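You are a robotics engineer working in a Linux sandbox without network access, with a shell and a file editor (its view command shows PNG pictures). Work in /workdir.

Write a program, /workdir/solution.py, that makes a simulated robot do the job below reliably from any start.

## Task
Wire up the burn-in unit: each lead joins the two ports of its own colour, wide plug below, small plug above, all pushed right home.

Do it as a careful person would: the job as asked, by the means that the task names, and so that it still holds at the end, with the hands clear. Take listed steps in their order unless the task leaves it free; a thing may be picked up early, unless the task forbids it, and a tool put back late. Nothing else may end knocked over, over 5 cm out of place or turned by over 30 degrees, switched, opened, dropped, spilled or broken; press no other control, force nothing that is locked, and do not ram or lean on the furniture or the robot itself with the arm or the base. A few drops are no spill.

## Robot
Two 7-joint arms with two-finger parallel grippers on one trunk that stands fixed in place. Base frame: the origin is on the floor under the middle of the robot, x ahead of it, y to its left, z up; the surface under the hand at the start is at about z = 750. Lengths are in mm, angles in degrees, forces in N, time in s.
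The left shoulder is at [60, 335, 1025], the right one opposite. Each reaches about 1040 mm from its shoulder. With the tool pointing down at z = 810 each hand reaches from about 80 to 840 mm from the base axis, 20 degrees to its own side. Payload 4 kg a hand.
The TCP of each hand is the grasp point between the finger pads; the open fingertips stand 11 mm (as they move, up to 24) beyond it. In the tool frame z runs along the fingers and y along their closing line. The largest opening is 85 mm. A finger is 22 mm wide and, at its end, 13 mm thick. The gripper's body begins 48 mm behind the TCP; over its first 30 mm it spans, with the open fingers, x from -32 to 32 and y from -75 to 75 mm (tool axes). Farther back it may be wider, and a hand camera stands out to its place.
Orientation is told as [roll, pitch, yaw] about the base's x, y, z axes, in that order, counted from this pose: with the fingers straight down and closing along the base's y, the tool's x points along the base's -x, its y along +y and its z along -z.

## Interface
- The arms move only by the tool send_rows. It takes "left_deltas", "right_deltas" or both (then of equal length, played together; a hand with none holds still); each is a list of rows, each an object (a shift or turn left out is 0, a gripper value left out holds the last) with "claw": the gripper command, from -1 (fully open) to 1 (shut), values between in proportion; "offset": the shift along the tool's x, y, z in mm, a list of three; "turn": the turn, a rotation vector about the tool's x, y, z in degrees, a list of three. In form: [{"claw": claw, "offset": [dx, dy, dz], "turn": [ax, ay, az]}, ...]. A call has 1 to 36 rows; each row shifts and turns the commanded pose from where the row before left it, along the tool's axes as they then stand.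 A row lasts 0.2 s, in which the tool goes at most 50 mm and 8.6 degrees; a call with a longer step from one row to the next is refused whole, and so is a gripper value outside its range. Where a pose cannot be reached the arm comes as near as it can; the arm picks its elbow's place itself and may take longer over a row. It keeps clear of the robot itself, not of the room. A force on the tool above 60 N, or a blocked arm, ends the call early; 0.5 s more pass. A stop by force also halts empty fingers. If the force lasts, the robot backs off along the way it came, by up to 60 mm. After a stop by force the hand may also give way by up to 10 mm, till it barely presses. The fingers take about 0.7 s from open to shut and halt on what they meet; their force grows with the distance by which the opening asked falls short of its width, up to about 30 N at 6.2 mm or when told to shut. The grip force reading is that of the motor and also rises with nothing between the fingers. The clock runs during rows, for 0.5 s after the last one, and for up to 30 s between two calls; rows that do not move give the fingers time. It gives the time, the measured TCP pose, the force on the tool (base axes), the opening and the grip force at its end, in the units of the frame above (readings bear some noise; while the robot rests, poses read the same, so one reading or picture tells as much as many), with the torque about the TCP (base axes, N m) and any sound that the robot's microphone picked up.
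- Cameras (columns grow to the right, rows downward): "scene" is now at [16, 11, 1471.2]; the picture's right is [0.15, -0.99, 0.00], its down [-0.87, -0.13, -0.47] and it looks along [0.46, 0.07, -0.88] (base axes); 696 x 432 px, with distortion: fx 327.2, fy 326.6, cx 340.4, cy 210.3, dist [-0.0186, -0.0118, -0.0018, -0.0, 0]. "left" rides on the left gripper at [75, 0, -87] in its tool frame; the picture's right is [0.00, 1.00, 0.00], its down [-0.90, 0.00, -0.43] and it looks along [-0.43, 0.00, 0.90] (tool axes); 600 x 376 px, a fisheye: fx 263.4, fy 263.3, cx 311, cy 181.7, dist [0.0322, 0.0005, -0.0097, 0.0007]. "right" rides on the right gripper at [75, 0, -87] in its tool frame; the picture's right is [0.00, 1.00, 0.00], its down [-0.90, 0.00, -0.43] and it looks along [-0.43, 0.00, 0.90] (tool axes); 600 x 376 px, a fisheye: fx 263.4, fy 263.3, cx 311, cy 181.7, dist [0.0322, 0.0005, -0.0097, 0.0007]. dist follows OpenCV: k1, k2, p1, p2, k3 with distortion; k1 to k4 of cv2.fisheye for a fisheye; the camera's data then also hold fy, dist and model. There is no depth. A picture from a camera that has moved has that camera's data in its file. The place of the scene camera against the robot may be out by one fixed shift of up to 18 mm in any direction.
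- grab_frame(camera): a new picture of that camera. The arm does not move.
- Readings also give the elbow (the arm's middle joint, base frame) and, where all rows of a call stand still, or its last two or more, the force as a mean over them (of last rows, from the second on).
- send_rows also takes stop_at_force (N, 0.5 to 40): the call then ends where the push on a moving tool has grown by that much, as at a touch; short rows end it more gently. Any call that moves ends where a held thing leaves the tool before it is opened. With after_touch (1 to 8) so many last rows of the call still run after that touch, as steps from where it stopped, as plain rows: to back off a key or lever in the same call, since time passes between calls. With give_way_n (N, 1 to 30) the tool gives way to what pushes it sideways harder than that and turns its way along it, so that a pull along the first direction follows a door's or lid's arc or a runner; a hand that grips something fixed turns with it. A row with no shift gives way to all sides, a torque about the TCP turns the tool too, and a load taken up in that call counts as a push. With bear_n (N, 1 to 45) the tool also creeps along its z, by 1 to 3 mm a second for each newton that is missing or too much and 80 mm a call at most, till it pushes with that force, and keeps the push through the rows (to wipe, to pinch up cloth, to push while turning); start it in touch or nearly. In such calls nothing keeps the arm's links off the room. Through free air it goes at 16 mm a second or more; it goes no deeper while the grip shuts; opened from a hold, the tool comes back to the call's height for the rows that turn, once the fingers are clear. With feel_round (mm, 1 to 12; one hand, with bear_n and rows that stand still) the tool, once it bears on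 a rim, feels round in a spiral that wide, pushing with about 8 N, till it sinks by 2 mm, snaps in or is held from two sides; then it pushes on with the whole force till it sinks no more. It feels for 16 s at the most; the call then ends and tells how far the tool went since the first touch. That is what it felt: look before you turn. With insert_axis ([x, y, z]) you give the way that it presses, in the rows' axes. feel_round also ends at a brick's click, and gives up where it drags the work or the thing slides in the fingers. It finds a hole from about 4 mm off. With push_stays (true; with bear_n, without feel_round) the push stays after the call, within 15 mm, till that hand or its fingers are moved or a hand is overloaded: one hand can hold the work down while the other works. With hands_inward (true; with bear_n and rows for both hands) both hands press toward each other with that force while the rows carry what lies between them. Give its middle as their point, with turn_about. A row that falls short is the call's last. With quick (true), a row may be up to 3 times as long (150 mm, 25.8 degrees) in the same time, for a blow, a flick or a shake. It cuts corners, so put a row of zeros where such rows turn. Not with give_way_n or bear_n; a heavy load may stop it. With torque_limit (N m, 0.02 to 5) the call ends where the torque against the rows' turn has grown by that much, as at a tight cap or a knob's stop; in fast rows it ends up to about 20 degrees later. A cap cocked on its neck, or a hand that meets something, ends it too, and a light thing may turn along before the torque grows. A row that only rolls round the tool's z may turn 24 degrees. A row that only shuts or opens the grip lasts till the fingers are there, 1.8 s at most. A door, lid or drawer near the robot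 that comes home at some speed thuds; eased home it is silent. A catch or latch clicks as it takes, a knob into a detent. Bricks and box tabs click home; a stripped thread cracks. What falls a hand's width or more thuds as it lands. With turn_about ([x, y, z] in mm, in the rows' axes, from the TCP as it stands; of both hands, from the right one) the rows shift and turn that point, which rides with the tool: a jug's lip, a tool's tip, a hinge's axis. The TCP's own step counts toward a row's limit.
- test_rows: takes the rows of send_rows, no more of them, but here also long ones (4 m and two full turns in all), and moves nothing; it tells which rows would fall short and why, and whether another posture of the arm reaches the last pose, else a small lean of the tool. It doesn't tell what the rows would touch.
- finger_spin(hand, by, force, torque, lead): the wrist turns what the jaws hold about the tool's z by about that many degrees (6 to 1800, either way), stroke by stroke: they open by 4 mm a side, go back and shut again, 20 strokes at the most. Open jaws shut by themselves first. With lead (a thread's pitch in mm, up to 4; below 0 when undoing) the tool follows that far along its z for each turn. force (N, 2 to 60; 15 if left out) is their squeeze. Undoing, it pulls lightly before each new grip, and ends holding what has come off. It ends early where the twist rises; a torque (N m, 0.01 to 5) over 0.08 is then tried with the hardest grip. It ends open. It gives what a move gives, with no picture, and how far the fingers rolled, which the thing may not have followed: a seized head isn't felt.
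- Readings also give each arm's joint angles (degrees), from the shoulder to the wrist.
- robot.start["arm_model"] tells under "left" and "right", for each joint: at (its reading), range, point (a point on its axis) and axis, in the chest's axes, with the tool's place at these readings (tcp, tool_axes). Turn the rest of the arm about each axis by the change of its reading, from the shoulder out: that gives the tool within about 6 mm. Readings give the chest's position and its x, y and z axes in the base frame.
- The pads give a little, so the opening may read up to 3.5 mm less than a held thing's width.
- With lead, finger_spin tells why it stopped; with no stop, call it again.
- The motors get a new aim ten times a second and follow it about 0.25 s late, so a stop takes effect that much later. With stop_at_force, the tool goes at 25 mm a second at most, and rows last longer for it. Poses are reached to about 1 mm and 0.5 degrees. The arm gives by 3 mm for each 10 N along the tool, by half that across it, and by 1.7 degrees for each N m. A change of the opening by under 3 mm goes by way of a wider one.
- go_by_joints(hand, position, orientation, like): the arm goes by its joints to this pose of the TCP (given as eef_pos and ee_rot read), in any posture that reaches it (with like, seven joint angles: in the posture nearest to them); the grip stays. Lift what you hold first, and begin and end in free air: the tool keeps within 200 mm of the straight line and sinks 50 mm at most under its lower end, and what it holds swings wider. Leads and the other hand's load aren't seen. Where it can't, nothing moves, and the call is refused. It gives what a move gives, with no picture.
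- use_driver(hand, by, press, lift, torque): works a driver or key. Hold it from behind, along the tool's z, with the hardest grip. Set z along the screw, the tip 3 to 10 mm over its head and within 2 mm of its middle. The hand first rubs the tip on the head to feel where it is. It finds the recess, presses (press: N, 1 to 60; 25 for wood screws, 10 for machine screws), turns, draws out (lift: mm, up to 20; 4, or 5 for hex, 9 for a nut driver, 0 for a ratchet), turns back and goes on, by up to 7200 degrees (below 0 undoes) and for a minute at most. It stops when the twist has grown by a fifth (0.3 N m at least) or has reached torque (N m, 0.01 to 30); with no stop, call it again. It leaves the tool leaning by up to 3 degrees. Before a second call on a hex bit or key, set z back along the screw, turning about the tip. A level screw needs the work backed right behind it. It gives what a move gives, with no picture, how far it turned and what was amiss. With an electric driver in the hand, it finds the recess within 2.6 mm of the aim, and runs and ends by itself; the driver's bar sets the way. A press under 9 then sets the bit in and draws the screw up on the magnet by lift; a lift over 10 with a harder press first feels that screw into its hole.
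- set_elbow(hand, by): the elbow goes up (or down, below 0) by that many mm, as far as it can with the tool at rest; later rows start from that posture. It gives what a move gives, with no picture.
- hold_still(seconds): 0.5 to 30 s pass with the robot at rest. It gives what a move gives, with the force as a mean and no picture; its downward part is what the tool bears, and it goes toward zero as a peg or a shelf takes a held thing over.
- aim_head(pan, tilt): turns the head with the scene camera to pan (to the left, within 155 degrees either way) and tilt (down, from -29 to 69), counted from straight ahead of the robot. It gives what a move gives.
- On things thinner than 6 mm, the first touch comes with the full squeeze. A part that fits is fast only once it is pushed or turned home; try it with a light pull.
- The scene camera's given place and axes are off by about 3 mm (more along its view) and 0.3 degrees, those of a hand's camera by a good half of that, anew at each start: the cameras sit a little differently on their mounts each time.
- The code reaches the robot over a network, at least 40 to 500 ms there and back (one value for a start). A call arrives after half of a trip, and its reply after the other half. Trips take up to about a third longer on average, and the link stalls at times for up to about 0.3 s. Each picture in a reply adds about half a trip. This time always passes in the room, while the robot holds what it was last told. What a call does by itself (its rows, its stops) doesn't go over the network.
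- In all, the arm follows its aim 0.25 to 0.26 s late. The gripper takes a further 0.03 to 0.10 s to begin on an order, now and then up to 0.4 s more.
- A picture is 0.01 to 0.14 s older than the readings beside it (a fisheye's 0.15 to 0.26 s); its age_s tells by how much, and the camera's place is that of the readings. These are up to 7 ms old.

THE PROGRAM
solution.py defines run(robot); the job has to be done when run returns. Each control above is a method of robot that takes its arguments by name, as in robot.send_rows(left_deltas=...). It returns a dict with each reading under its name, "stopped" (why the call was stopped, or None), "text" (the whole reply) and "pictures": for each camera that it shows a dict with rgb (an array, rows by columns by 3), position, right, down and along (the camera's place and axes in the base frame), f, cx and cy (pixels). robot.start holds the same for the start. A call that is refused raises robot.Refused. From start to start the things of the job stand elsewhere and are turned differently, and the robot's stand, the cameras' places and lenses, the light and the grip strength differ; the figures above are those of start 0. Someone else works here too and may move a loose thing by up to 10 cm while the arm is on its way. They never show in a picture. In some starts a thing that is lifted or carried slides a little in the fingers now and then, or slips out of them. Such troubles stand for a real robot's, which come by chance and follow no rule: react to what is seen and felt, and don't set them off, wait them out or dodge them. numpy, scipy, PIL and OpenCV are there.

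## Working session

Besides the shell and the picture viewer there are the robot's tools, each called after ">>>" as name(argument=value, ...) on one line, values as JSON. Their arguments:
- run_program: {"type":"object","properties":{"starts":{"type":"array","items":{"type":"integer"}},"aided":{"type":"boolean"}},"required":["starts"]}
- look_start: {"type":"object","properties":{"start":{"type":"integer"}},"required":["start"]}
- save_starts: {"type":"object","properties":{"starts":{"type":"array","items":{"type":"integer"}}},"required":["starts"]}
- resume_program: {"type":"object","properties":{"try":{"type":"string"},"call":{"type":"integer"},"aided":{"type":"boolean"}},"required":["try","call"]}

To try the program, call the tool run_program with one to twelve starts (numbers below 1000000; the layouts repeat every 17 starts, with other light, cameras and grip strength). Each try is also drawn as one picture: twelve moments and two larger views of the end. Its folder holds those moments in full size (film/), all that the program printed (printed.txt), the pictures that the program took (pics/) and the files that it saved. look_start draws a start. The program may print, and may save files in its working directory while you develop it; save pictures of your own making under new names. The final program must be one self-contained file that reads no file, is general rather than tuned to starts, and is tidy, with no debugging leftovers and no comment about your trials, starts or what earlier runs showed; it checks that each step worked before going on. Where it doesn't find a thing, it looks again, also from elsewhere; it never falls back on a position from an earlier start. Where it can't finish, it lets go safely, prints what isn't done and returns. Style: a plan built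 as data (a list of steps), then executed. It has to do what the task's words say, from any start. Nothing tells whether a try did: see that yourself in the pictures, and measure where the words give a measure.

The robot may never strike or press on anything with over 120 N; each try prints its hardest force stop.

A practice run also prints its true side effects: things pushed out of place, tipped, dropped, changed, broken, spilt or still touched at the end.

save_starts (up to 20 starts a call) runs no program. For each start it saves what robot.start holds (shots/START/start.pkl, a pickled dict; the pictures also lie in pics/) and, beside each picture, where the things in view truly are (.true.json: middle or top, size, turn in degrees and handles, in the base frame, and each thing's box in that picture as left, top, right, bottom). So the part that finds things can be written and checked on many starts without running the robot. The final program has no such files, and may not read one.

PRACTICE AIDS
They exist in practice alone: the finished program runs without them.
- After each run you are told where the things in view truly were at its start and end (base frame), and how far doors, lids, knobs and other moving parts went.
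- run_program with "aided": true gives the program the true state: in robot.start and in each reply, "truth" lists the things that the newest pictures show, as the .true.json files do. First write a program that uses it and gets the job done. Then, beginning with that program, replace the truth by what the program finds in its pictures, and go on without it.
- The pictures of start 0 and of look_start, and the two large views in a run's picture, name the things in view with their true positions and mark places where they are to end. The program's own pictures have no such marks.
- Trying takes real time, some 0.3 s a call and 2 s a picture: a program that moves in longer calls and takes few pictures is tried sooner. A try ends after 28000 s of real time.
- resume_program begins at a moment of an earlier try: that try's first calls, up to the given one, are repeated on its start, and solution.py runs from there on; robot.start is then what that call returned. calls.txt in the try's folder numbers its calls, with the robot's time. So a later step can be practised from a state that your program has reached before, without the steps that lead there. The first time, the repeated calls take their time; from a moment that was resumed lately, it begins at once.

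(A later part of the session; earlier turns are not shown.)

```bash
cd /workdir; ls; ls dev; wc -l dev/p*.py solution.py; cat dev/build.sh
```

```text
dev
pics
runs
shots
solution.py
start0
v
base.py
build.sh
collect.py
ed.py
fake.py
full.py
lg.sh
mk9.py
mont.py
p1_head.py
p2_cal.py
p3_cable.py
p3_floor.py
p3_plug.py
p4_grip.py
p5_hand.py
p6_job.py
p9_debug.py
rect.py
seat_new.py
show.py
t_anom.py
t_cal.py
t_cal2.py
t_cal3.py
t_ch.py
t_ck.py
t_col.py
t_col2.py
t_dim.py
t_fl.py
t_gr.py
t_h.py
t_hang.py
t_ho.py
t_in.py
t_in2.py
t_lay.py
t_lay2.py
t_lay3.py
t_mix.py
t_mo.py
t_ov.py
t_ov2.py
t_plug.py
t_seat.py
t_smoke.py
t_sp.py
t_sv.py
t_tw.py
t_unit.py
t_z.py
tri.py
v2
v3
v4a
v4b
v5
v6
x1.py
x10.py
x2.py
x3.py
x4.py
x5.py
x6.py
x7.py
x8.py
x9.py
x9c.py
   265 dev/p1_head.py
    52 dev/p2_cal.py
    81 dev/p3_cable.py
    83 dev/p3_floor.py
   217 dev/p3_plug.py
   165 dev/p4_grip.py
   134 dev/p5_hand.py
   702 dev/p6_job.py
   103 dev/p9_debug.py
  1802 solution.py
  3604 total
#!/bin/bash
cd /workdir/dev; cat p1_head.py p2_cal.py p3_plug.py p3_cable.py p3_floor.py p4_grip.py p5_hand.py p6_job.py "$@" > ../solution.py; python3 -c "import sys; sys.path.insert(0,'..'); import solution"
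```

```bash
cd /workdir; cat dev/p6_job.py
```

```text
# ---------------------------------------------------------------- the job

ATTEMPTS, SECOND_PLUG_ATTEMPTS, MISSES, DRAGS, ROUNDS = 14, 7, 2, 3, 3
LOOK_HEIGHT, CARRY_HEIGHT, HANG_HEIGHT = 135.0, 120.0, 410.0
CLOSE_VIEWS = ((45.0, 38.0, LOOK_HEIGHT), (45.0, -38.0, LOOK_HEIGHT), (-15.0, 0.0, LOOK_HEIGHT))
WIDE_VIEWS = ((80.0, 38.0, 185.0), (80.0, -38.0, 185.0), (20.0, 0.0, 185.0))
LOOPS_X, WAITING_X = -140.0, -168.0  # how far out the plugged leads hang, and where the others wait
BRINK_X = -250.0  # a lead with its plugs farther out may slide off the bench
LANES = np.linspace(-305.0, 325.0, 8)
STATIONS = (-335.0, -205.0, -75.0, 55.0, 185.0, 315.0)
VANTAGES = ((-135.0, 0.0, 225.0), (-105.0, 35.0, 200.0))  # from where the bench is looked at, at each station
CHECK_STATIONS = (-210.0, -70.0, 70.0, 210.0)
HANG_TWIST = 50.0
RELEASE_HEIGHT = TIP_BEYOND_TCP + 2.5
SKIM = 12.0  # fingers raised by this much clear what lies on the table
SNAG, TOUCH, PUSH, PULL = 5.0, 6.0, 22.0, 25.0


def other_kind(kind):
    return next(other for other in BODY if other != kind)


@dataclass
class Sighting:
    """A plug as a hand has seen it, with what lies around it and the run of its cable."""
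    plug: Plug
    chart: Chart
    cable: np.ndarray

    def grips(self):
        return body_grips(self.chart, self.plug, self.cable) + cable_grips(self.chart, self.plug, self.cable)


@dataclass
class Move:
    """A hand, its grip on a lead, and the poses that it then takes the lead through."""
    cost: float
    hand: Hand
    grip: Grip
    route: list
    spot: np.ndarray = None  # where this leaves a plug lying
    ending: str = "put down"  # or "plug in", or "hand across" and then plug in


class Job:
    """What is known of the scene, and the steps that the plan is made of."""

    def __init__(self, robot):
        self.robot = robot
        self.hands = [Hand(robot, "left"), Hand(robot, "right")]
        self.unit = None
        self.vantage = VANTAGES[0]
        self.views = {}  # the view from each station, as long as nothing has been moved
        self.whereabouts = {}  # about where along the unit each lead's loose plugs lie
        self.row = []  # the colours of the leads from right to left
        self.drags = Counter()
        self.tried = {colour: [] for colour in NAMES}  # where a lead has been gripped and laid
        self.seated = set()
        self.checked = set()
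        self.pressed = set()
        self.felt_on_edge = {}  # for plugs that lay otherwise than they looked
        self.misses = Counter()  # how often a plug did not go in from where it lies

    def hand_over(self, point, hand=None):
        """Bring a hand high over the point, and the other away: the one on that side, unless another is named."""
        hand = hand or self.hands[int(point[1] < 0)]
        self.other_hand(hand).park()
        if hand.parked or np.linalg.norm((hand.position - point)[:2]) > 330.0 or abs(tool_yaw(hand.axes)) > 60.0:
            hand.travel(at_height(point, 230.0), self.unit.yaw)
        return hand

    def hand_for(self, *points):
        """The hand that is better placed for the points, for the first of them above all."""
        return max(self.hands, key=lambda hand: ([hand.spans(at_height(point, LOOK_HEIGHT)) for point in points],
                                                 hand.side * np.sum(points, 0)[1]))

    def other_hand(self, hand):
        return self.hands[hand is self.hands[0]]

    def look(self, hand, place, offsets):
        """Views from these offsets of a place in the unit's frame."""
        return [hand.look_from(self.unit.point([place[0] + dx, place[1] + dy, z]), tool_pose(self.unit.yaw))
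                for dx, dy, z in offsets]

    def home(self, colour, kind):
        """The plug as it sits when it is right home."""
        centre = self.unit.port(colour, kind) - (BODY[kind][0] / 2 - 1.0) * self.unit.inward
        return Plug(colour, kind, centre, turn(self.unit.yaw))

    def loose(self, colour):
        return [kind for kind in BODY if (colour, kind) not in self.seated]

    # -- getting to know the scene

    def spot_unit(self):
        for hand in self.hands:
            hand.park()
        for pan, tilt in ((0, 58), (0, 48), (15, 55), (-15, 55)):
            self.robot.aim_head(pan=pan, tilt=tilt)
            self.robot.hold_still(seconds=0.5)
            self.unit = find_unit(View(self.robot.grab_frame(camera="scene")["pictures"]["scene"]))
            if self.unit is not None:
                return True
        return False

    def survey_unit(self):
        stations = [(-10, 160, 185, 0, -25), (-20, 190, 170, 50, -20), (-20, 110, 170, -50, -20),
                    (-45, 90, 105, 0, -25), (-45, 210, 105, 0, -25), (-70, 140, 110, 0, 0)]
        albums = [[], []]
        for back in (0.0, 25.0, -15.0):
            for hand, album in zip(self.hands, albums):
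                self.hand_over(self.unit.point([-90.0, 170.0 * hand.side, 0.0]), hand)
                album[:0] = [hand.look_from(self.unit.point([x - back, y * hand.side, z]),
                                            tool_pose(self.unit.yaw + yaw * hand.side, pitch)).picture
                             for x, y, z, yaw, pitch in stations]
            rough = [find_unit(View(album[0]), self.unit) or self.unit for album in albums]
            fit = measure_unit(albums, Unit(np.mean([u.origin for u in rough], 0), np.mean([u.yaw for u in rough])))
            if fit is not None:
                self.unit, (self.hands[0].fix, self.hands[1].fix) = fit
                self.unit.slots = read_port_colours([View(picture, hand.fix) for hand, album in zip(self.hands, albums)
                                                     for picture in album], self.unit)
                return True
        return False

    def view_from(self, station):
        if station not in self.views:
            hand = self.hand_over(self.unit.point([self.vantage[0], station, 0.0]))
            self.views[station], = self.look(hand, (0.0, station), [self.vantage])
        return self.views[station]

    def survey(self):
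        """The views from all stations along the bench."""
        return [self.view_from(station) for station in (STATIONS if self.hands[0].parked else STATIONS[::-1])]

    @cached_property
    def floor(self):
        return Floor(self.survey(), self.unit)

    def forget_sights(self, vantage=VANTAGES[0]):
        self.vantage = vantage
        self.views.clear()
        self.checked.clear()
        vars(self).pop("floor", None)

    def survey_leads(self):
        """Note where the leads lie, and in which order."""
        self.survey()
        tails = {}
        for colour in NAMES:
            plugs = [plug for station in STATIONS for plug in self.plugs_at(station, colour, 80.0)]
            plug = max(plugs, key=lambda plug: plug.score, default=self.home(colour, "wide"))
            self.whereabouts[colour] = self.unit.local(plug.centre)[1]
            tails[colour] = self.unit.local(plug.point([-70.0, 0.0, 0.0]))[1]
        self.row = sorted(NAMES, key=tails.get)

    def order_leads(self):
        """From right to left, but such that few wide plugs have to go in under a cable from the port above."""
        slots, order = self.unit.slots, []
        while len(order) < len(NAMES):
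            waiting = [colour for colour in NAMES if colour not in order]
            above = [colour for colour in waiting if order and slots[colour, "small"] == slots[order[-1], "wide"]]
            order.append(max(above or waiting, key=lambda colour: slots[colour, "wide"]))
        return order

    # -- finding a plug

    def spot(self, views, colour, xs, ys, heights):
        """Rough poses of loose plugs on the mat, leaving out the unit and the plugs that sit in it."""
        place = grid(np.arange(*xs, 2.0), np.arange(*ys, 2.0), [0.0])[:, :, 0]
        area, view = self.unit.point(place), views[-1]
        x, y, _ = np.moveaxis(place, -1, 0)
        allowed = (x < -6.0) | (np.abs(y) > UNIT_HALF_WIDTH + 16.0)
        allowed &= (x > AREA_X[0]) & (y > AREA_Y[0] - 8.0) & (y < AREA_Y[1])
        mat = whole_mat(view.sample((view.classes == BARE) | ~view.open_sight, area, 1.0) > 0.5)
        allowed &= cv2.erode(mat.astype(np.uint8), np.ones((5, 5))) > 0
        homes = [self.home(*key).centre for key in self.seated if key[0] == colour]
        for home in homes:
            allowed &= np.linalg.norm(area - home, axis=2) < CABLE_LENGTH + 45.0
        for home in homes * (len(views) == 1):
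            allowed &= np.linalg.norm(view.project(area + heights[0] * UP) - view.project(home), axis=2) > 12.0
        return [plug for plug in spot_plugs(views, colour, area, allowed, heights)
                if plug.kind in self.loose(colour) and all(np.linalg.norm(plug.centre - home) > 15.0 for home in homes)]

    def plugs_at(self, station, colour, reach=130.0):
        """What looks like a plug of the colour from a station, best first."""
        return self.spot([self.view_from(station)], colour, (-300.0, AREA_X[1]), (station - reach, station + reach), [5])

    def guesses(self, colour, kind=None):
        """Where a loose plug of the colour may lie: the likely places from station to station, then the others,
        and then all over again as it looks from elsewhere."""
        for vantage in sorted(VANTAGES, key=lambda vantage: vantage != self.vantage):
            if vantage != self.vantage:
                self.forget_sights(vantage)
            doubtful = []
            for station in sorted(STATIONS, key=lambda y: abs(y - self.whereabouts[colour])):
                plugs = self.plugs_at(station, colour)
                likely = [plug for plug in plugs if plug.score > max(0.45, 0.7 * plugs[0].score)]
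                doubtful += plugs
                yield from sorted(likely, key=lambda p: p.kind != kind if kind else -p.centre @ self.unit.inward)
            yield from sorted(doubtful, key=lambda plug: -plug.score)[:8]

    def examine(self, hand, guess, offsets):
        """Three views of a place, and the plugs of the guess's colour that they show there."""
        x, y, _ = self.unit.local(guess.centre)
        middle = guess.point([-85.0, 0.0, 0.0]) if offsets is WIDE_VIEWS else guess.centre
        views = self.look(hand, self.unit.local(middle), offsets)
        guesses = self.spot(views, guess.colour, (x - 60, x + 60), (y - 70, y + 70), [5, 12, 20, 30, 42])
        plugs = []
        while guesses and len(plugs) < 3:
            first = guesses[0]
            same = [g for g in guesses if np.linalg.norm(g.centre - first.centre) < 16.0]
            guesses = [g for g in guesses if np.linalg.norm(g.centre - first.centre) >= 16.0]
            plugs.append(fit_plug([g for g in same if g.score > first.score - 0.25][:4], views))
        return views, [lay_flat(plug) for plug in plugs if plug is not None and plug.score > 0.4]

    def find_plug(self, colour, kind=None):
        """A close look at one plug of a lead or, with no kind named, a wider one at its foremost plug."""
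        examined = []
        for guess in self.guesses(colour, kind):
            if any(np.linalg.norm(guess.centre - point) < 35.0 for point in examined):
                continue
            examined.append(guess.centre)
            hand = self.hand_for(guess.centre, self.unit.port(colour, kind) if kind else guess.centre)
            views, plugs = self.examine(self.hand_over(guess.centre, hand), guess, CLOSE_VIEWS if kind else WIDE_VIEWS)
            plugs = sorted((plug for plug in plugs if kind in (None, plug.kind)), key=lambda plug: -plug.score)
            if plugs:
                plug = plugs[0] if kind else max(plugs[:2], key=lambda plug: plug.centre @ self.unit.inward)
                if plug.on_edge != self.felt_on_edge.get(plug.key, plug.on_edge):
                    plug.axes = turn(plug.yaw, plug.pitch, np.sign(plug.roll + 1e-6) * (30.0 if plug.on_edge else 90.0))
                self.whereabouts[colour] = self.unit.local(plug.centre)[1]
                chart = Chart(views, self.unit, plug.point([-40.0, 0.0, 0.0]), 150.0)
                return Sighting(plug, chart, chart.trace(plug, 70.0 if kind else 160.0))
        return None

    # -- planning a move

    def repeats(self, colour, point, within):
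        return sum(np.linalg.norm((point - earlier)[:2]) < within for earlier in self.tried[colour])

    def usable(self, colour, grips):
        """Of the grips that keep clear of the unit, the cheapest for each place on the lead and turn of the hand."""
        grips = grips + [grip.leaning(angle) for grip in grips for angle in (-24.0, 24.0)
                         if grip.landing is grip.position and not all(hand.spans(grip.position) for hand in self.hands)]
        for grip in grips:
            grip.cost += 0.5 * self.repeats(colour, grip.landing, 6.0) + 0.3 * (abs(tool_yaw(grip.axes)) > 100.0)
        ways = {}
        for grip in sorted(grips, key=lambda grip: grip.cost):
            way = grip.behind, tuple(np.round(grip.axes[:, 0], 1))
            if way not in ways and is_clear(grip, self.unit, self.seated):
                ways[way] = grip
        return list(ways.values())

    def best_lays(self, hand, colour, kind, anchored=False, lying=None):
        """A few good ways to lay a lead out, so that its plug of this kind can be plugged in from where it rests.
        If that plug is given as it is lying now, the lead is to be drawn out by it."""
        anchor = self.home(colour, other_kind(kind)).point([-20.0, 0.0, 0.0]) if anchored else None
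        spots, headings, costs = self.floor.lays(colour, anchor, taut=lying is not None)
        port = at_height(self.home(colour, kind).centre, CARRY_HEIGHT + 21.0)
        takers = self.hands[::-1] if lying is not None and lying.on_edge else self.hands
        onward = [giver.spans(spots + 21.0 * UP, margin=30.0) & giver.spans(spots + LOOK_HEIGHT * UP, margin=25.0)
                  & taker.spans(port) for giver, taker in zip(self.hands, takers)]
        height = HANG_HEIGHT if lying is None else 21.0
        costs = costs + (1.5 if lying is None else 3.0) * ~np.any(onward, 0) + 0.2 * ~hand.spans(spots + height * UP)
        if lying is not None:
            costs += np.linalg.norm(spots - lying.centre, axis=1) / 400.0
        lays = []
        for i in np.argsort(costs):
            lay = Lay(spots[i], headings[i], costs[i] + 0.3 * self.repeats(colour, spots[i], 40.0))
            if (all(np.linalg.norm(lay.spot - other.spot) > 50.0 for other in lays)
                    and hand.spans(*hand.eased(lay.point(-10.0, height), TOOL_DOWN))):
                lays.append(lay)
            if len(lays) == 4:
                break
        return lays

    def plugging_route(self, plug):
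        """The poses over and at the port, to see whether a hand gets there."""
        port = self.home(plug.colour, plug.kind).centre + 21.0 * UP
        return [(at_height(port, CARRY_HEIGHT + 21.0), tool_pose(self.unit.yaw)), (port, tool_pose(self.unit.yaw))]
< truncated lines 282-411 >
...he hand still holds back to where it lay, but not right before the unit."""
        x, y, _ = self.unit.local(hold.position)
        place = self.unit.point([min(x, -75.0), y, min(hand.position[2] - TABLE_Z, CARRY_HEIGHT)])
        if hand.width > 0.4:
            self.carry(hand, (place, hold.axes))
        self.put_down(hand)

    def side_step(self, colour, kind):
        """The way round a cable that hangs from the port above."""
        slot = self.unit.slots[colour, kind]
        taken = [self.unit.slots[key] for key in self.seated if key[1] == "small"]
        if kind == "small" or slot not in taken:
            return np.zeros(3)
        side = max((1, -1), key=lambda side: (slot - side not in taken, side * PORT_Y[slot]))
        return 35.0 * side * turn(self.unit.yaw)[:, 1]

    def push_home(self, hand, hold, roll):
        """Carry the plug over the other leads to its port and push it in; else take it back out."""
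        inward = self.unit.inward
        mouth, axes = hold.pose(self.unit.port(*hold.plug.key), self.unit.yaw, roll)
        entry = mouth - 14.0 * inward + self.side_step(*hold.plug.key)
        height = CARRY_HEIGHT + hold.tip[2]
        if not (hold.across(hand.width) and self.carry(hand, (at_height(entry, height), axes))):
            return False
        hand.sounds = ""
        way_in = (entry, axes), (mouth - 6.0 * inward, axes)
        if any(hold.across(hand.width) and self.carry(hand, *way_in) for _ in range(2)):
            hand.settle(mouth - 6.0 * inward, axes)
            if hold.across(hand.width):
                hand.move((mouth + 34.0 * inward, axes), step=2.0, stop_at_force=TOUCH if roll else PUSH)
            if "snap" not in hand.sounds and hold.across(hand.width):
                hand.send([{}, {}], bear_n=PUSH, feel_round=5.0, insert_axis=(inward @ hand.axes).tolist())
            if "snap" in hand.sounds:
                return True
            hand.shift(-20.0 * inward, step=5.0)
        self.carry(hand, (at_height(hand.position, height), axes))
        return False

    def plug_in(self, hand, hold):
        key = hold.plug.key
        if any(self.push_home(hand, hold, roll) for roll in hold.rolls(hand.width)):
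            self.let_go(hand, BODY[hold.plug.kind][1] + 10.0)
            self.seated.add(key)
            self.pressed.discard(key)
        else:
            self.misses[key] += 1
            self.put_back(hand, hold)

    def hand_across(self, giver, hold):
        """Let the other hand take, across its width, a plug that is held out by its flat faces, and plug it in."""
        taker, meeting = self.other_hand(giver), self.meeting_point(hold.plug)
        flat = Plug(*hold.plug.key, hold.plug.centre, turn(hold.plug.yaw))
        position, axes = flat.point([-12.0, 0.0, 16.0]), tool_pose(flat.yaw)
        grip = Grip(position, position, axes, BODY[flat.kind][1] + 14.0, 12.0, flat.yaw, 0.0)
        taken = Hold(flat, grip, position, axes)
        position, axes = taken.pose(meeting, 0.0, -45.0 * taker.side)
        near = position - 60.0 * axes[:, 2], axes
        giver.settle(*hold.pose(meeting, 0.0, -45.0 * giver.side))
        taker.travel(meeting + [0.0, 260.0 * taker.side, 110.0])
        taker.move(near, step=20.0, opening=grip.opening)
        taker.settle(*near)
        if hold.edgewise(giver.width) and taker.move((position, axes), step=4.0, stop_at_force=SNAG):
            taker.set_opening(0.0)
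        keeper, leaver = (taker, giver) if taken.across(taker.width) else (giver, taker)
        leaver.set_opening(grip.opening)
        leaver.shift(-90.0 * leaver.axes[:, 2], step=12.0)
        leaver.park()
        if keeper is taker:
            self.plug_in(taker, taken)
        else:
            self.misses[flat.key] += 1
            self.put_back(giver, hold)

    def follow(self, hold, move):
        """Take the lead along the route, and at its end put it down or see the plug into its port."""
        hand, plug = move.hand, hold.plug
        edgewise, across = hold.edgewise(hand.width), hold.across(hand.width)
        if not {"put down": True, "plug in": across, "hand across": edgewise}[move.ending]:
            self.misses[plug.key] += plug.key in self.felt_on_edge or not (edgewise or across)
            if edgewise or across:
                self.felt_on_edge[plug.key] = edgewise
            return self.put_down(hand)
        forward = turn(hold.grip.forward)[:, 0]
        if not self.carry(hand, (hand.position - 10.0 * forward + 4.0 * UP, hand.axes), *move.route):
            return self.put_back(hand, hold)
        if move.spot is not None:
            for key in product([plug.colour], BODY):
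                self.felt_on_edge.pop(key, None)
                self.misses[key] *= key == plug.key and move.ending == "plug in"
            self.tried[plug.colour].append(move.spot)
            self.whereabouts[plug.colour] = self.unit.local(move.spot)[1]
        if move.ending == "put down":
            self.put_down(hand)
        elif move.ending == "hand across":
            self.hand_across(hand, hold)
        else:
            self.plug_in(hand, hold)

    def make(self, plug, move):
        hold = self.take_hold(plug, move)
        if hold is not None:
            self.follow(hold, move)

    def plug_first(self, colour):
        """Lift a loose lead clear of the others and plug one end in, or at least lay it out afresh."""
        self.survey()
        choices = []
        for kind in BODY:
            sighting = self.find_plug(colour, kind)
            if sighting is not None:
                plug, grips = sighting.plug, self.usable(colour, sighting.grips())
                move = self.choose(plug, self.lifting_moves(plug, grips))
                choices += [(plug, move)] * (move is not None)
            if choices and choices[0][1].cost < 1.5:
                break
        if choices:
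            self.make(*min(choices, key=lambda choice: choice[1].cost))
        return bool(choices)

    def shake_out(self, colour):
        """Lift a loose lead by its cable and lay it out afresh: its plugs are hidden, or one lies on the other."""
        for heap in self.floor.heaps(colour)[:4]:
            views = self.look(self.hand_over(heap, self.hand_for(heap)), self.unit.local(heap), WIDE_VIEWS)
            chart = Chart(views, self.unit, heap, 150.0)
            stand_ins = [Plug(colour, "wide", heap, turn(yaw)) for yaw in range(0, 360, 20)]
            runs = sorted(((plug, chart.trace(plug, 100.0)) for plug in stand_ins),
                          key=lambda run: -chart.likeness(colour, run[1]))[:4]
            grips = [grip for plug, cable in runs if chart.likeness(colour, cable) > 0.25 * len(cable)
                     for grip in cable_grips(chart, plug, cable)]
            move = self.choose(runs[0][0], self.lifting_moves(runs[0][0], self.usable(colour, grips)))
            if move is not None:
                self.make(runs[0][0], move)
                return True
        return False

    def plug_second(self, colour, kind):
        """Plug in the other end of a half plugged lead, or at least take it to a better place."""
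        sighting = self.find_plug(colour, kind)
        if sighting is None:
            return False
        plug, grips = sighting.plug, self.usable(colour, sighting.grips())
        move = (self.choose(plug, self.plugging_moves(plug, grips), 1.7)
                or self.choose(plug, self.stretching_moves(plug, grips), 4.0))
        if move is not None:
            self.make(plug, move)
        return move is not None

    def seated_grip(self, home, out=0.0):
        """The grip on a plug that sits in its port, standing out by so much."""
        position = home.point([-8.0 - out, 0.0, 0.0]) + (TIP_BEYOND_TCP - 4.0) * UP
        opening = BODY[home.kind][1] + 14.0
        return Grip(position, position, tool_pose(self.unit.yaw), opening, 8.0, self.unit.yaw, 0.0)

    def grip_seated(self, hand, home, grip):
        self.forget_sights()
        position, axes = grip.position, grip.axes
        hand.move((at_height(position, 165.0), axes), opening=grip.opening, rest=2)
        if hand.move((position + SKIM * UP, axes), step=5.0, stop_at_force=TOUCH):
            hand.settle(position + SKIM * UP, axes)
            if hand.move((position, axes), step=3.0, stop_at_force=TOUCH):
                hand.set_opening(0.0)
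                return Hold(home, grip, position, axes)
        self.let_go(hand, grip.opening)
        return None

    def unplug(self, colour, kind, plug_back):
        """Pull out the one plug of a lead that is in, to draw the other from where it lies and lay it anew."""
        home = self.home(colour, kind)
        drawn, aside = self.seated_grip(home, 22.0), self.seated_grip(home, 22.0)
        aside.position += self.side_step(colour, kind)
        aside.for_plugging = plug_back
        move = self.choose(home, self.lifting_moves(home, [aside]))
        hold = move and self.grip_seated(move.hand, home, self.seated_grip(home))
        if not hold:
            return False
        self.seated.discard((colour, kind))
        move.hand.move((drawn.position, drawn.axes), step=3.0, stop_at_force=PULL)
        self.carry(move.hand, (aside.position, aside.axes))
        self.follow(hold, move)
        return True

    # -- the steps of the plan

    def room_to_drag(self, plug):
        """How far back a lead may be dragged before a neighbour that it takes along is at the brink."""
        y = self.unit.local(plug.point([-70.0, 0.0, 0.0]))[1]
        station = min(STATIONS, key=lambda station: abs(station - y))
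        places = [self.unit.local(other.centre) for colour in NAMES if colour != plug.colour and self.loose(colour)
                  for other in self.plugs_at(station, colour, 190.0)[:3] if other.score > 0.5]
        return min((x - BRINK_X for x, other_y, _ in places if abs(other_y - y) < 100.0), default=np.inf)

    def draw_back(self, colour):
        """Drag a lead by its cable into its lane, out of the way of where the plugged leads will hang."""
        if len(self.loose(colour)) < 2 or self.drags[colour] >= DRAGS:
            return
        lane, guess = LANES[self.row.index(colour)], next(self.guesses(colour), None)
        if guess is None:
            return
        x, y, _ = self.unit.local(guess.centre)
        if x < LOOPS_X and (self.drags[colour] or self.seated or abs(y - lane) < 35.0):
            return
        goal_x = max(WAITING_X, x - self.room_to_drag(guess))
        if goal_x > max(x - 25.0, WAITING_X):
            return
        self.drags[colour] += 1
        sighting = self.find_plug(colour)
        if sighting is not None:
            spot = self.unit.point([goal_x, lane + (20.0 if sighting.plug.kind == "wide" else -20.0), 0.0])
            move = self.choose(sighting.plug, self.drag_moves(sighting, spot))
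            if move is not None:
                self.make(sighting.plug, move)

    def connect(self, colour):
        """Plug both ends of a lead in; where the second end will not come right, begin anew."""
        tries = restarts = 0
        for _ in range(ATTEMPTS):
            loose = self.loose(colour)
            if len(loose) == 2 and (self.plug_first(colour) or self.shake_out(colour)):
                tries = 0
            elif len(loose) == 1 and tries < SECOND_PLUG_ATTEMPTS and self.plug_second(colour, loose[0]):
                tries += 1
            elif len(loose) == 1 and self.unplug(colour, other_kind(loose[0]), plug_back=restarts == 0):
                tries, restarts = 0, restarts + 1
                if restarts > 1:
                    self.shake_out(colour)
            else:
                return

    def press_again(self, hand, home, out):
        """Push home a plug that stands out by so much; where none was seen, feel for one. False if there is none."""
        seen = np.isfinite(out)
        hold = self.grip_seated(hand, home, self.seated_grip(home, out if seen else 0.0))
        felt = hold is not None and hold.across(hand.width)
        if felt:
            hand.shift(22.0 * self.unit.inward, step=2.0, stop_at_force=PUSH)
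            self.pressed.add(home.key)
        if hold is not None:
            self.let_go(hand, hold.grip.opening)
        hand.rise(TABLE_Z + 165.0, step=20.0)
        return felt or seen and hold is None

    def check_ports(self, station):
        """Look from above at the ports near a station: press home what stands out, and note what is missing."""
        keys = [key for key, slot in self.unit.slots.items() if abs(PORT_Y[slot] - station) < 70.0]
        if self.checked.issuperset(self.seated.intersection(keys)):
            return
        hand = self.hand_over(self.unit.point([-60.0, station, 0.0]))
        for last in (False, False, True):
            hand.rise(TABLE_Z + 160.0)
            views = self.look(hand, (65.0, station), [(0.0, -35.0, 160.0), (0.0, 35.0, 160.0)])
            seats = {key: measure_seat(views, self.home(*key)) for key in keys}
            self.checked.update(key for key in keys if seats[key] <= (2.6 if key in self.pressed else 1.4))
            self.seated.update(key for key in keys if np.isfinite(seats[key]))
            doubtful = [key for key in keys if key in self.seated and key not in self.checked]
            if last or not doubtful:
                return
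            self.seated -= {key for key in doubtful if not self.press_again(hand, self.home(*key), seats[key])}

    def clear_hands(self):
        """Put down whatever is still held, and take both hands away."""
        for hand in self.hands:
            if hand.shut:
                self.put_down(hand)
            hand.park()


def build_plan(job):
    """The steps, each a method of the job with its arguments; a step with nothing left to do does nothing."""
    outside_in = job.row[:4] + job.row[:3:-1]
    order = job.order_leads()
    plan = [(job.draw_back, colour) for colour in outside_in]
    for i, colour in enumerate(order):
        plan += [(job.survey,)] + [(job.draw_back, later) for later in order[i + 1:]] + [(job.connect, colour)]
    checking = [(job.check_ports, station) for station in CHECK_STATIONS]
    return plan + checking + (ROUNDS - 1) * ([(job.connect, colour) for colour in order] + checking) + checking


def run(robot):
    job = Job(robot)
    if not (job.spot_unit() and job.survey_unit()):
        print("Not done: the unit was not found, so no lead is plugged in.")
        return
    job.survey_leads()
    for action, *arguments in build_plan(job):
        try:
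            action(*arguments)
        except (robot.Refused, ValueError) as trouble:
            print("Broken off:", action.__name__, *arguments, "-", trouble)
            job.clear_hands()
    job.clear_hands()
    missing = [f"{colour} {kind}" for colour in NAMES for kind in BODY if (colour, kind) not in job.checked]
    print("Not done: these plugs are not right home: " + ", ".join(missing) if missing else "All leads are plugged in.")
```

```bash
cd /workdir; sed -n 280,415p dev/p6_job.py
```

```text
        port = self.home(plug.colour, plug.kind).centre + 21.0 * UP
        return [(at_height(port, CARRY_HEIGHT + 21.0), tool_pose(self.unit.yaw)), (port, tool_pose(self.unit.yaw))]

    def drag_moves(self, sighting, spot):
        """Ways to drag a lead over the table by its cable till the plug lies on the spot, pointing at the unit."""
        plug, moves = sighting.plug, []
        for grip in self.usable(plug.colour, sighting.grips()):
            swing = self.unit.yaw - heading(plug.point([40.0, 0.0, 0.0]) - grip.position)
            height = max(grip.position[2] - TABLE_Z, RELEASE_HEIGHT + SKIM)
            raised, axes = (at_height(grip.position, height), grip.axes), grip.facing(grip.forward + swing)
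            goal = at_height(spot + turn(swing) @ (grip.position - plug.centre), height)
            cost = grip.cost + abs(grip.behind - 140.0) / 70.0 + 0.3 * (abs(tool_yaw(axes)) > 100.0)
            moves += [Move(cost, hand, grip, [raised, hand.eased(goal, axes)], spot) for hand in self.hands]
        return moves

    def lifting_moves(self, plug, grips):
        """Ways to lift a loose lead clear of the others and lay it out, to plug this end in or to put it down."""
        moves, wide = [], plug.kind == "wide"
        twist = HANG_TWIST if wide else -HANG_TWIST
        along, left, _ = turn(twist) @ [49.0, 10.0 if wide else -10.0, 0.0] - [55.0, 0.0, 0.0]
        for hand, plugging in product(self.hands, (False, True)):
            lays = self.best_lays(hand, plug.colour, other_kind(plug.kind) if plugging else "wide", plugging)
            for grip, lay in product(grips, lays):
                if not plugging or grip.for_plugging and not plug.on_edge and self.misses[plug.key] < MISSES:
                    axes = grip.facing(lay.heading)
                    route = [(at_height(grip.position, HANG_HEIGHT), grip.facing(grip.forward)),
                             (lay.point(along, HANG_HEIGHT, left), grip.facing(lay.heading + twist)),
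                             (lay.point(322.0, CARRY_HEIGHT + 21.0), axes)]
                    route += [] if plugging else [(lay.point(370.0, RELEASE_HEIGHT + SKIM), axes)]
                    cost = grip.cost + 0.7 * lay.cost
                    cost += (0.0 if wide else 1.0) if plugging else 2.0 + max(grip.behind, 0.0) / 150.0
                    route = [hand.eased(*pose) for pose in route]
                    moves.append(Move(cost, hand, grip, route, lay.spot, "plug in" if plugging else "put down"))
        return moves

    def meeting_point(self, plug):
        """Where the plug's tip is to be when it passes from one hand to the other."""
        x, y, z = self.unit.point([-110.0, self.unit.local(self.unit.port(*plug.key))[1], 150.0])
        return np.array([x, np.clip(y, -200.0, 200.0), z])

    def plugging_moves(self, plug, grips):
        """Ways to take the loose plug of a half plugged lead straight to its port."""
        moves = []
        for grip, hand in product(grips, self.hands):
            if not grip.for_plugging or self.misses[plug.key] >= MISSES:
                continue
            lifted = at_height(grip.position, CARRY_HEIGHT + 21.0), grip.axes
            if not plug.on_edge:
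                moves.append(Move(grip.cost, hand, grip, [lifted], None, "plug in"))
            elif all(self.other_hand(hand).spans(*pose) for pose in self.plugging_route(plug)):
                hold = Hold(plug, grip, grip.position, grip.axes)
                offer = hold.pose(self.meeting_point(plug), 0.0, -45.0 * hand.side)
                moves.append(Move(grip.cost, hand, grip, [lifted, offer], None, "hand across"))
        return moves

    def stretching_moves(self, plug, grips):
        """Ways to draw a half plugged lead out straight, so that its loose plug comes to lie in the clear."""
        moves = []
        for hand in self.hands:
            for grip, lay in product(grips, self.best_lays(hand, plug.colour, plug.kind, True, plug)):
                axes, far = grip.facing(lay.heading + 180.0), np.linalg.norm(lay.spot - plug.centre) > 120.0
                height = grip.position[2] - TABLE_Z + (90.0 if far else 25.0)
                route = [(at_height(grip.position, height), grip.axes), (lay.point(grip.behind + 20.0, height), axes),
                         (lay.point(grip.behind, RELEASE_HEIGHT + SKIM), axes)]
                cost = grip.cost + 0.7 * lay.cost + max(grip.behind, 0.0) / 100.0
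                moves.append(Move(cost, hand, grip, [hand.eased(*pose) for pose in route], lay.spot))
        return moves

    def choose(self, plug, moves, most=np.inf):
        """The cheapest move that its hand can make; that hand is then over the plug."""
        tests = 0
        for move in sorted(moves, key=lambda move: move.cost + 0.15 * move.hand.parked):
            hand, grip = move.hand, move.grip
            poses = [(at_height(grip.landing, LOOK_HEIGHT), grip.axes), (grip.position, grip.axes), *move.route]
            if move.ending == "plug in":
                poses += self.plugging_route(plug)
            elif move.ending == "put down":
                poses.append(hand.eased(at_height(poses[-1][0], LOOK_HEIGHT), poses[-1][1]))
            if move.cost < most and tests < 25 and all(hand.spans(*pose) for pose in poses):
                tests += 1
                if self.hand_over(grip.landing, hand).can_reach(*poses):
                    return move
        return None

    # -- handling a lead

    def take_hold(self, plug, move):
        """Come down on the grip and shut the fingers; None, with the hand empty and clear, if it did not take."""
        hand, grip = self.hand_over(move.grip.landing, move.hand), move.grip
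        self.tried[plug.colour].append(grip.landing)
        self.forget_sights()
        hover = grip.landing + SKIM * UP
        above = at_height(hover, max(LOOK_HEIGHT, hover[2] - TABLE_Z + 40.0))
        hand.move((above, grip.axes), opening=grip.opening, rest=2)
        if self.seated:
            hand.move((hover, grip.axes), step=5.0, stop_at_force=TOUCH)
        else:
            hand.move((hover + 10.0 * UP, grip.axes), step=20.0)
        if not hand.stopped:
            hand.settle(hover, grip.axes)
            hand.move((grip.landing, grip.axes), step=3.0, stop_at_force=TOUCH)
        if np.linalg.norm(hand.position - grip.landing) < 3.5:
            hand.move((grip.position, grip.axes), step=4.0, stop_at_force=SNAG)
        if np.linalg.norm(hand.position - grip.position) < 3.5:
            hand.set_opening(0.0)
            if 0.5 < hand.width < BODY[plug.kind][1] + 5.0:
                return Hold(plug, grip, hand.position, hand.axes)
        self.let_go(hand, grip.opening)
        return None

    def carry(self, hand, *poses):
        """Move what the hand holds; once there are plugged leads, stop where it snags on one."""
        if self.seated:
            return hand.move(*poses, step=5.0, stop_at_force=SNAG)
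        return hand.move(*poses, step=12.0)

    def let_go(self, hand, opening):
        hand.set_opening(opening)
        hand.shift(-25.0 * hand.axes[:, 2], step=12.0)
        hand.rise(TABLE_Z + LOOK_HEIGHT, step=20.0)

    def put_down(self, hand):
        """Lower what the hand holds till it is on the table or on something, and let go."""
        position, axes = hand.aim
        opening = hand.width + 11.0
        if hand.width > 0.4:
            height = np.abs(axes[2]) @ [FINGER_LENGTH / 2, opening / 2 + FINGER_THICKNESS, TIP_BEYOND_TCP] + 2.5
            hand.move((at_height(position, height), axes), step=4.0, stop_at_force=TOUCH)
        self.let_go(hand, opening)

    def put_back(self, hand, hold):
        """Take what the hand still holds back to where it lay, but not right before the unit."""
        x, y, _ = self.unit.local(hold.position)
        place = self.unit.point([min(x, -75.0), y, min(hand.position[2] - TABLE_Z, CARRY_HEIGHT)])
        if hand.width > 0.4:
            self.carry(hand, (place, hold.axes))
```

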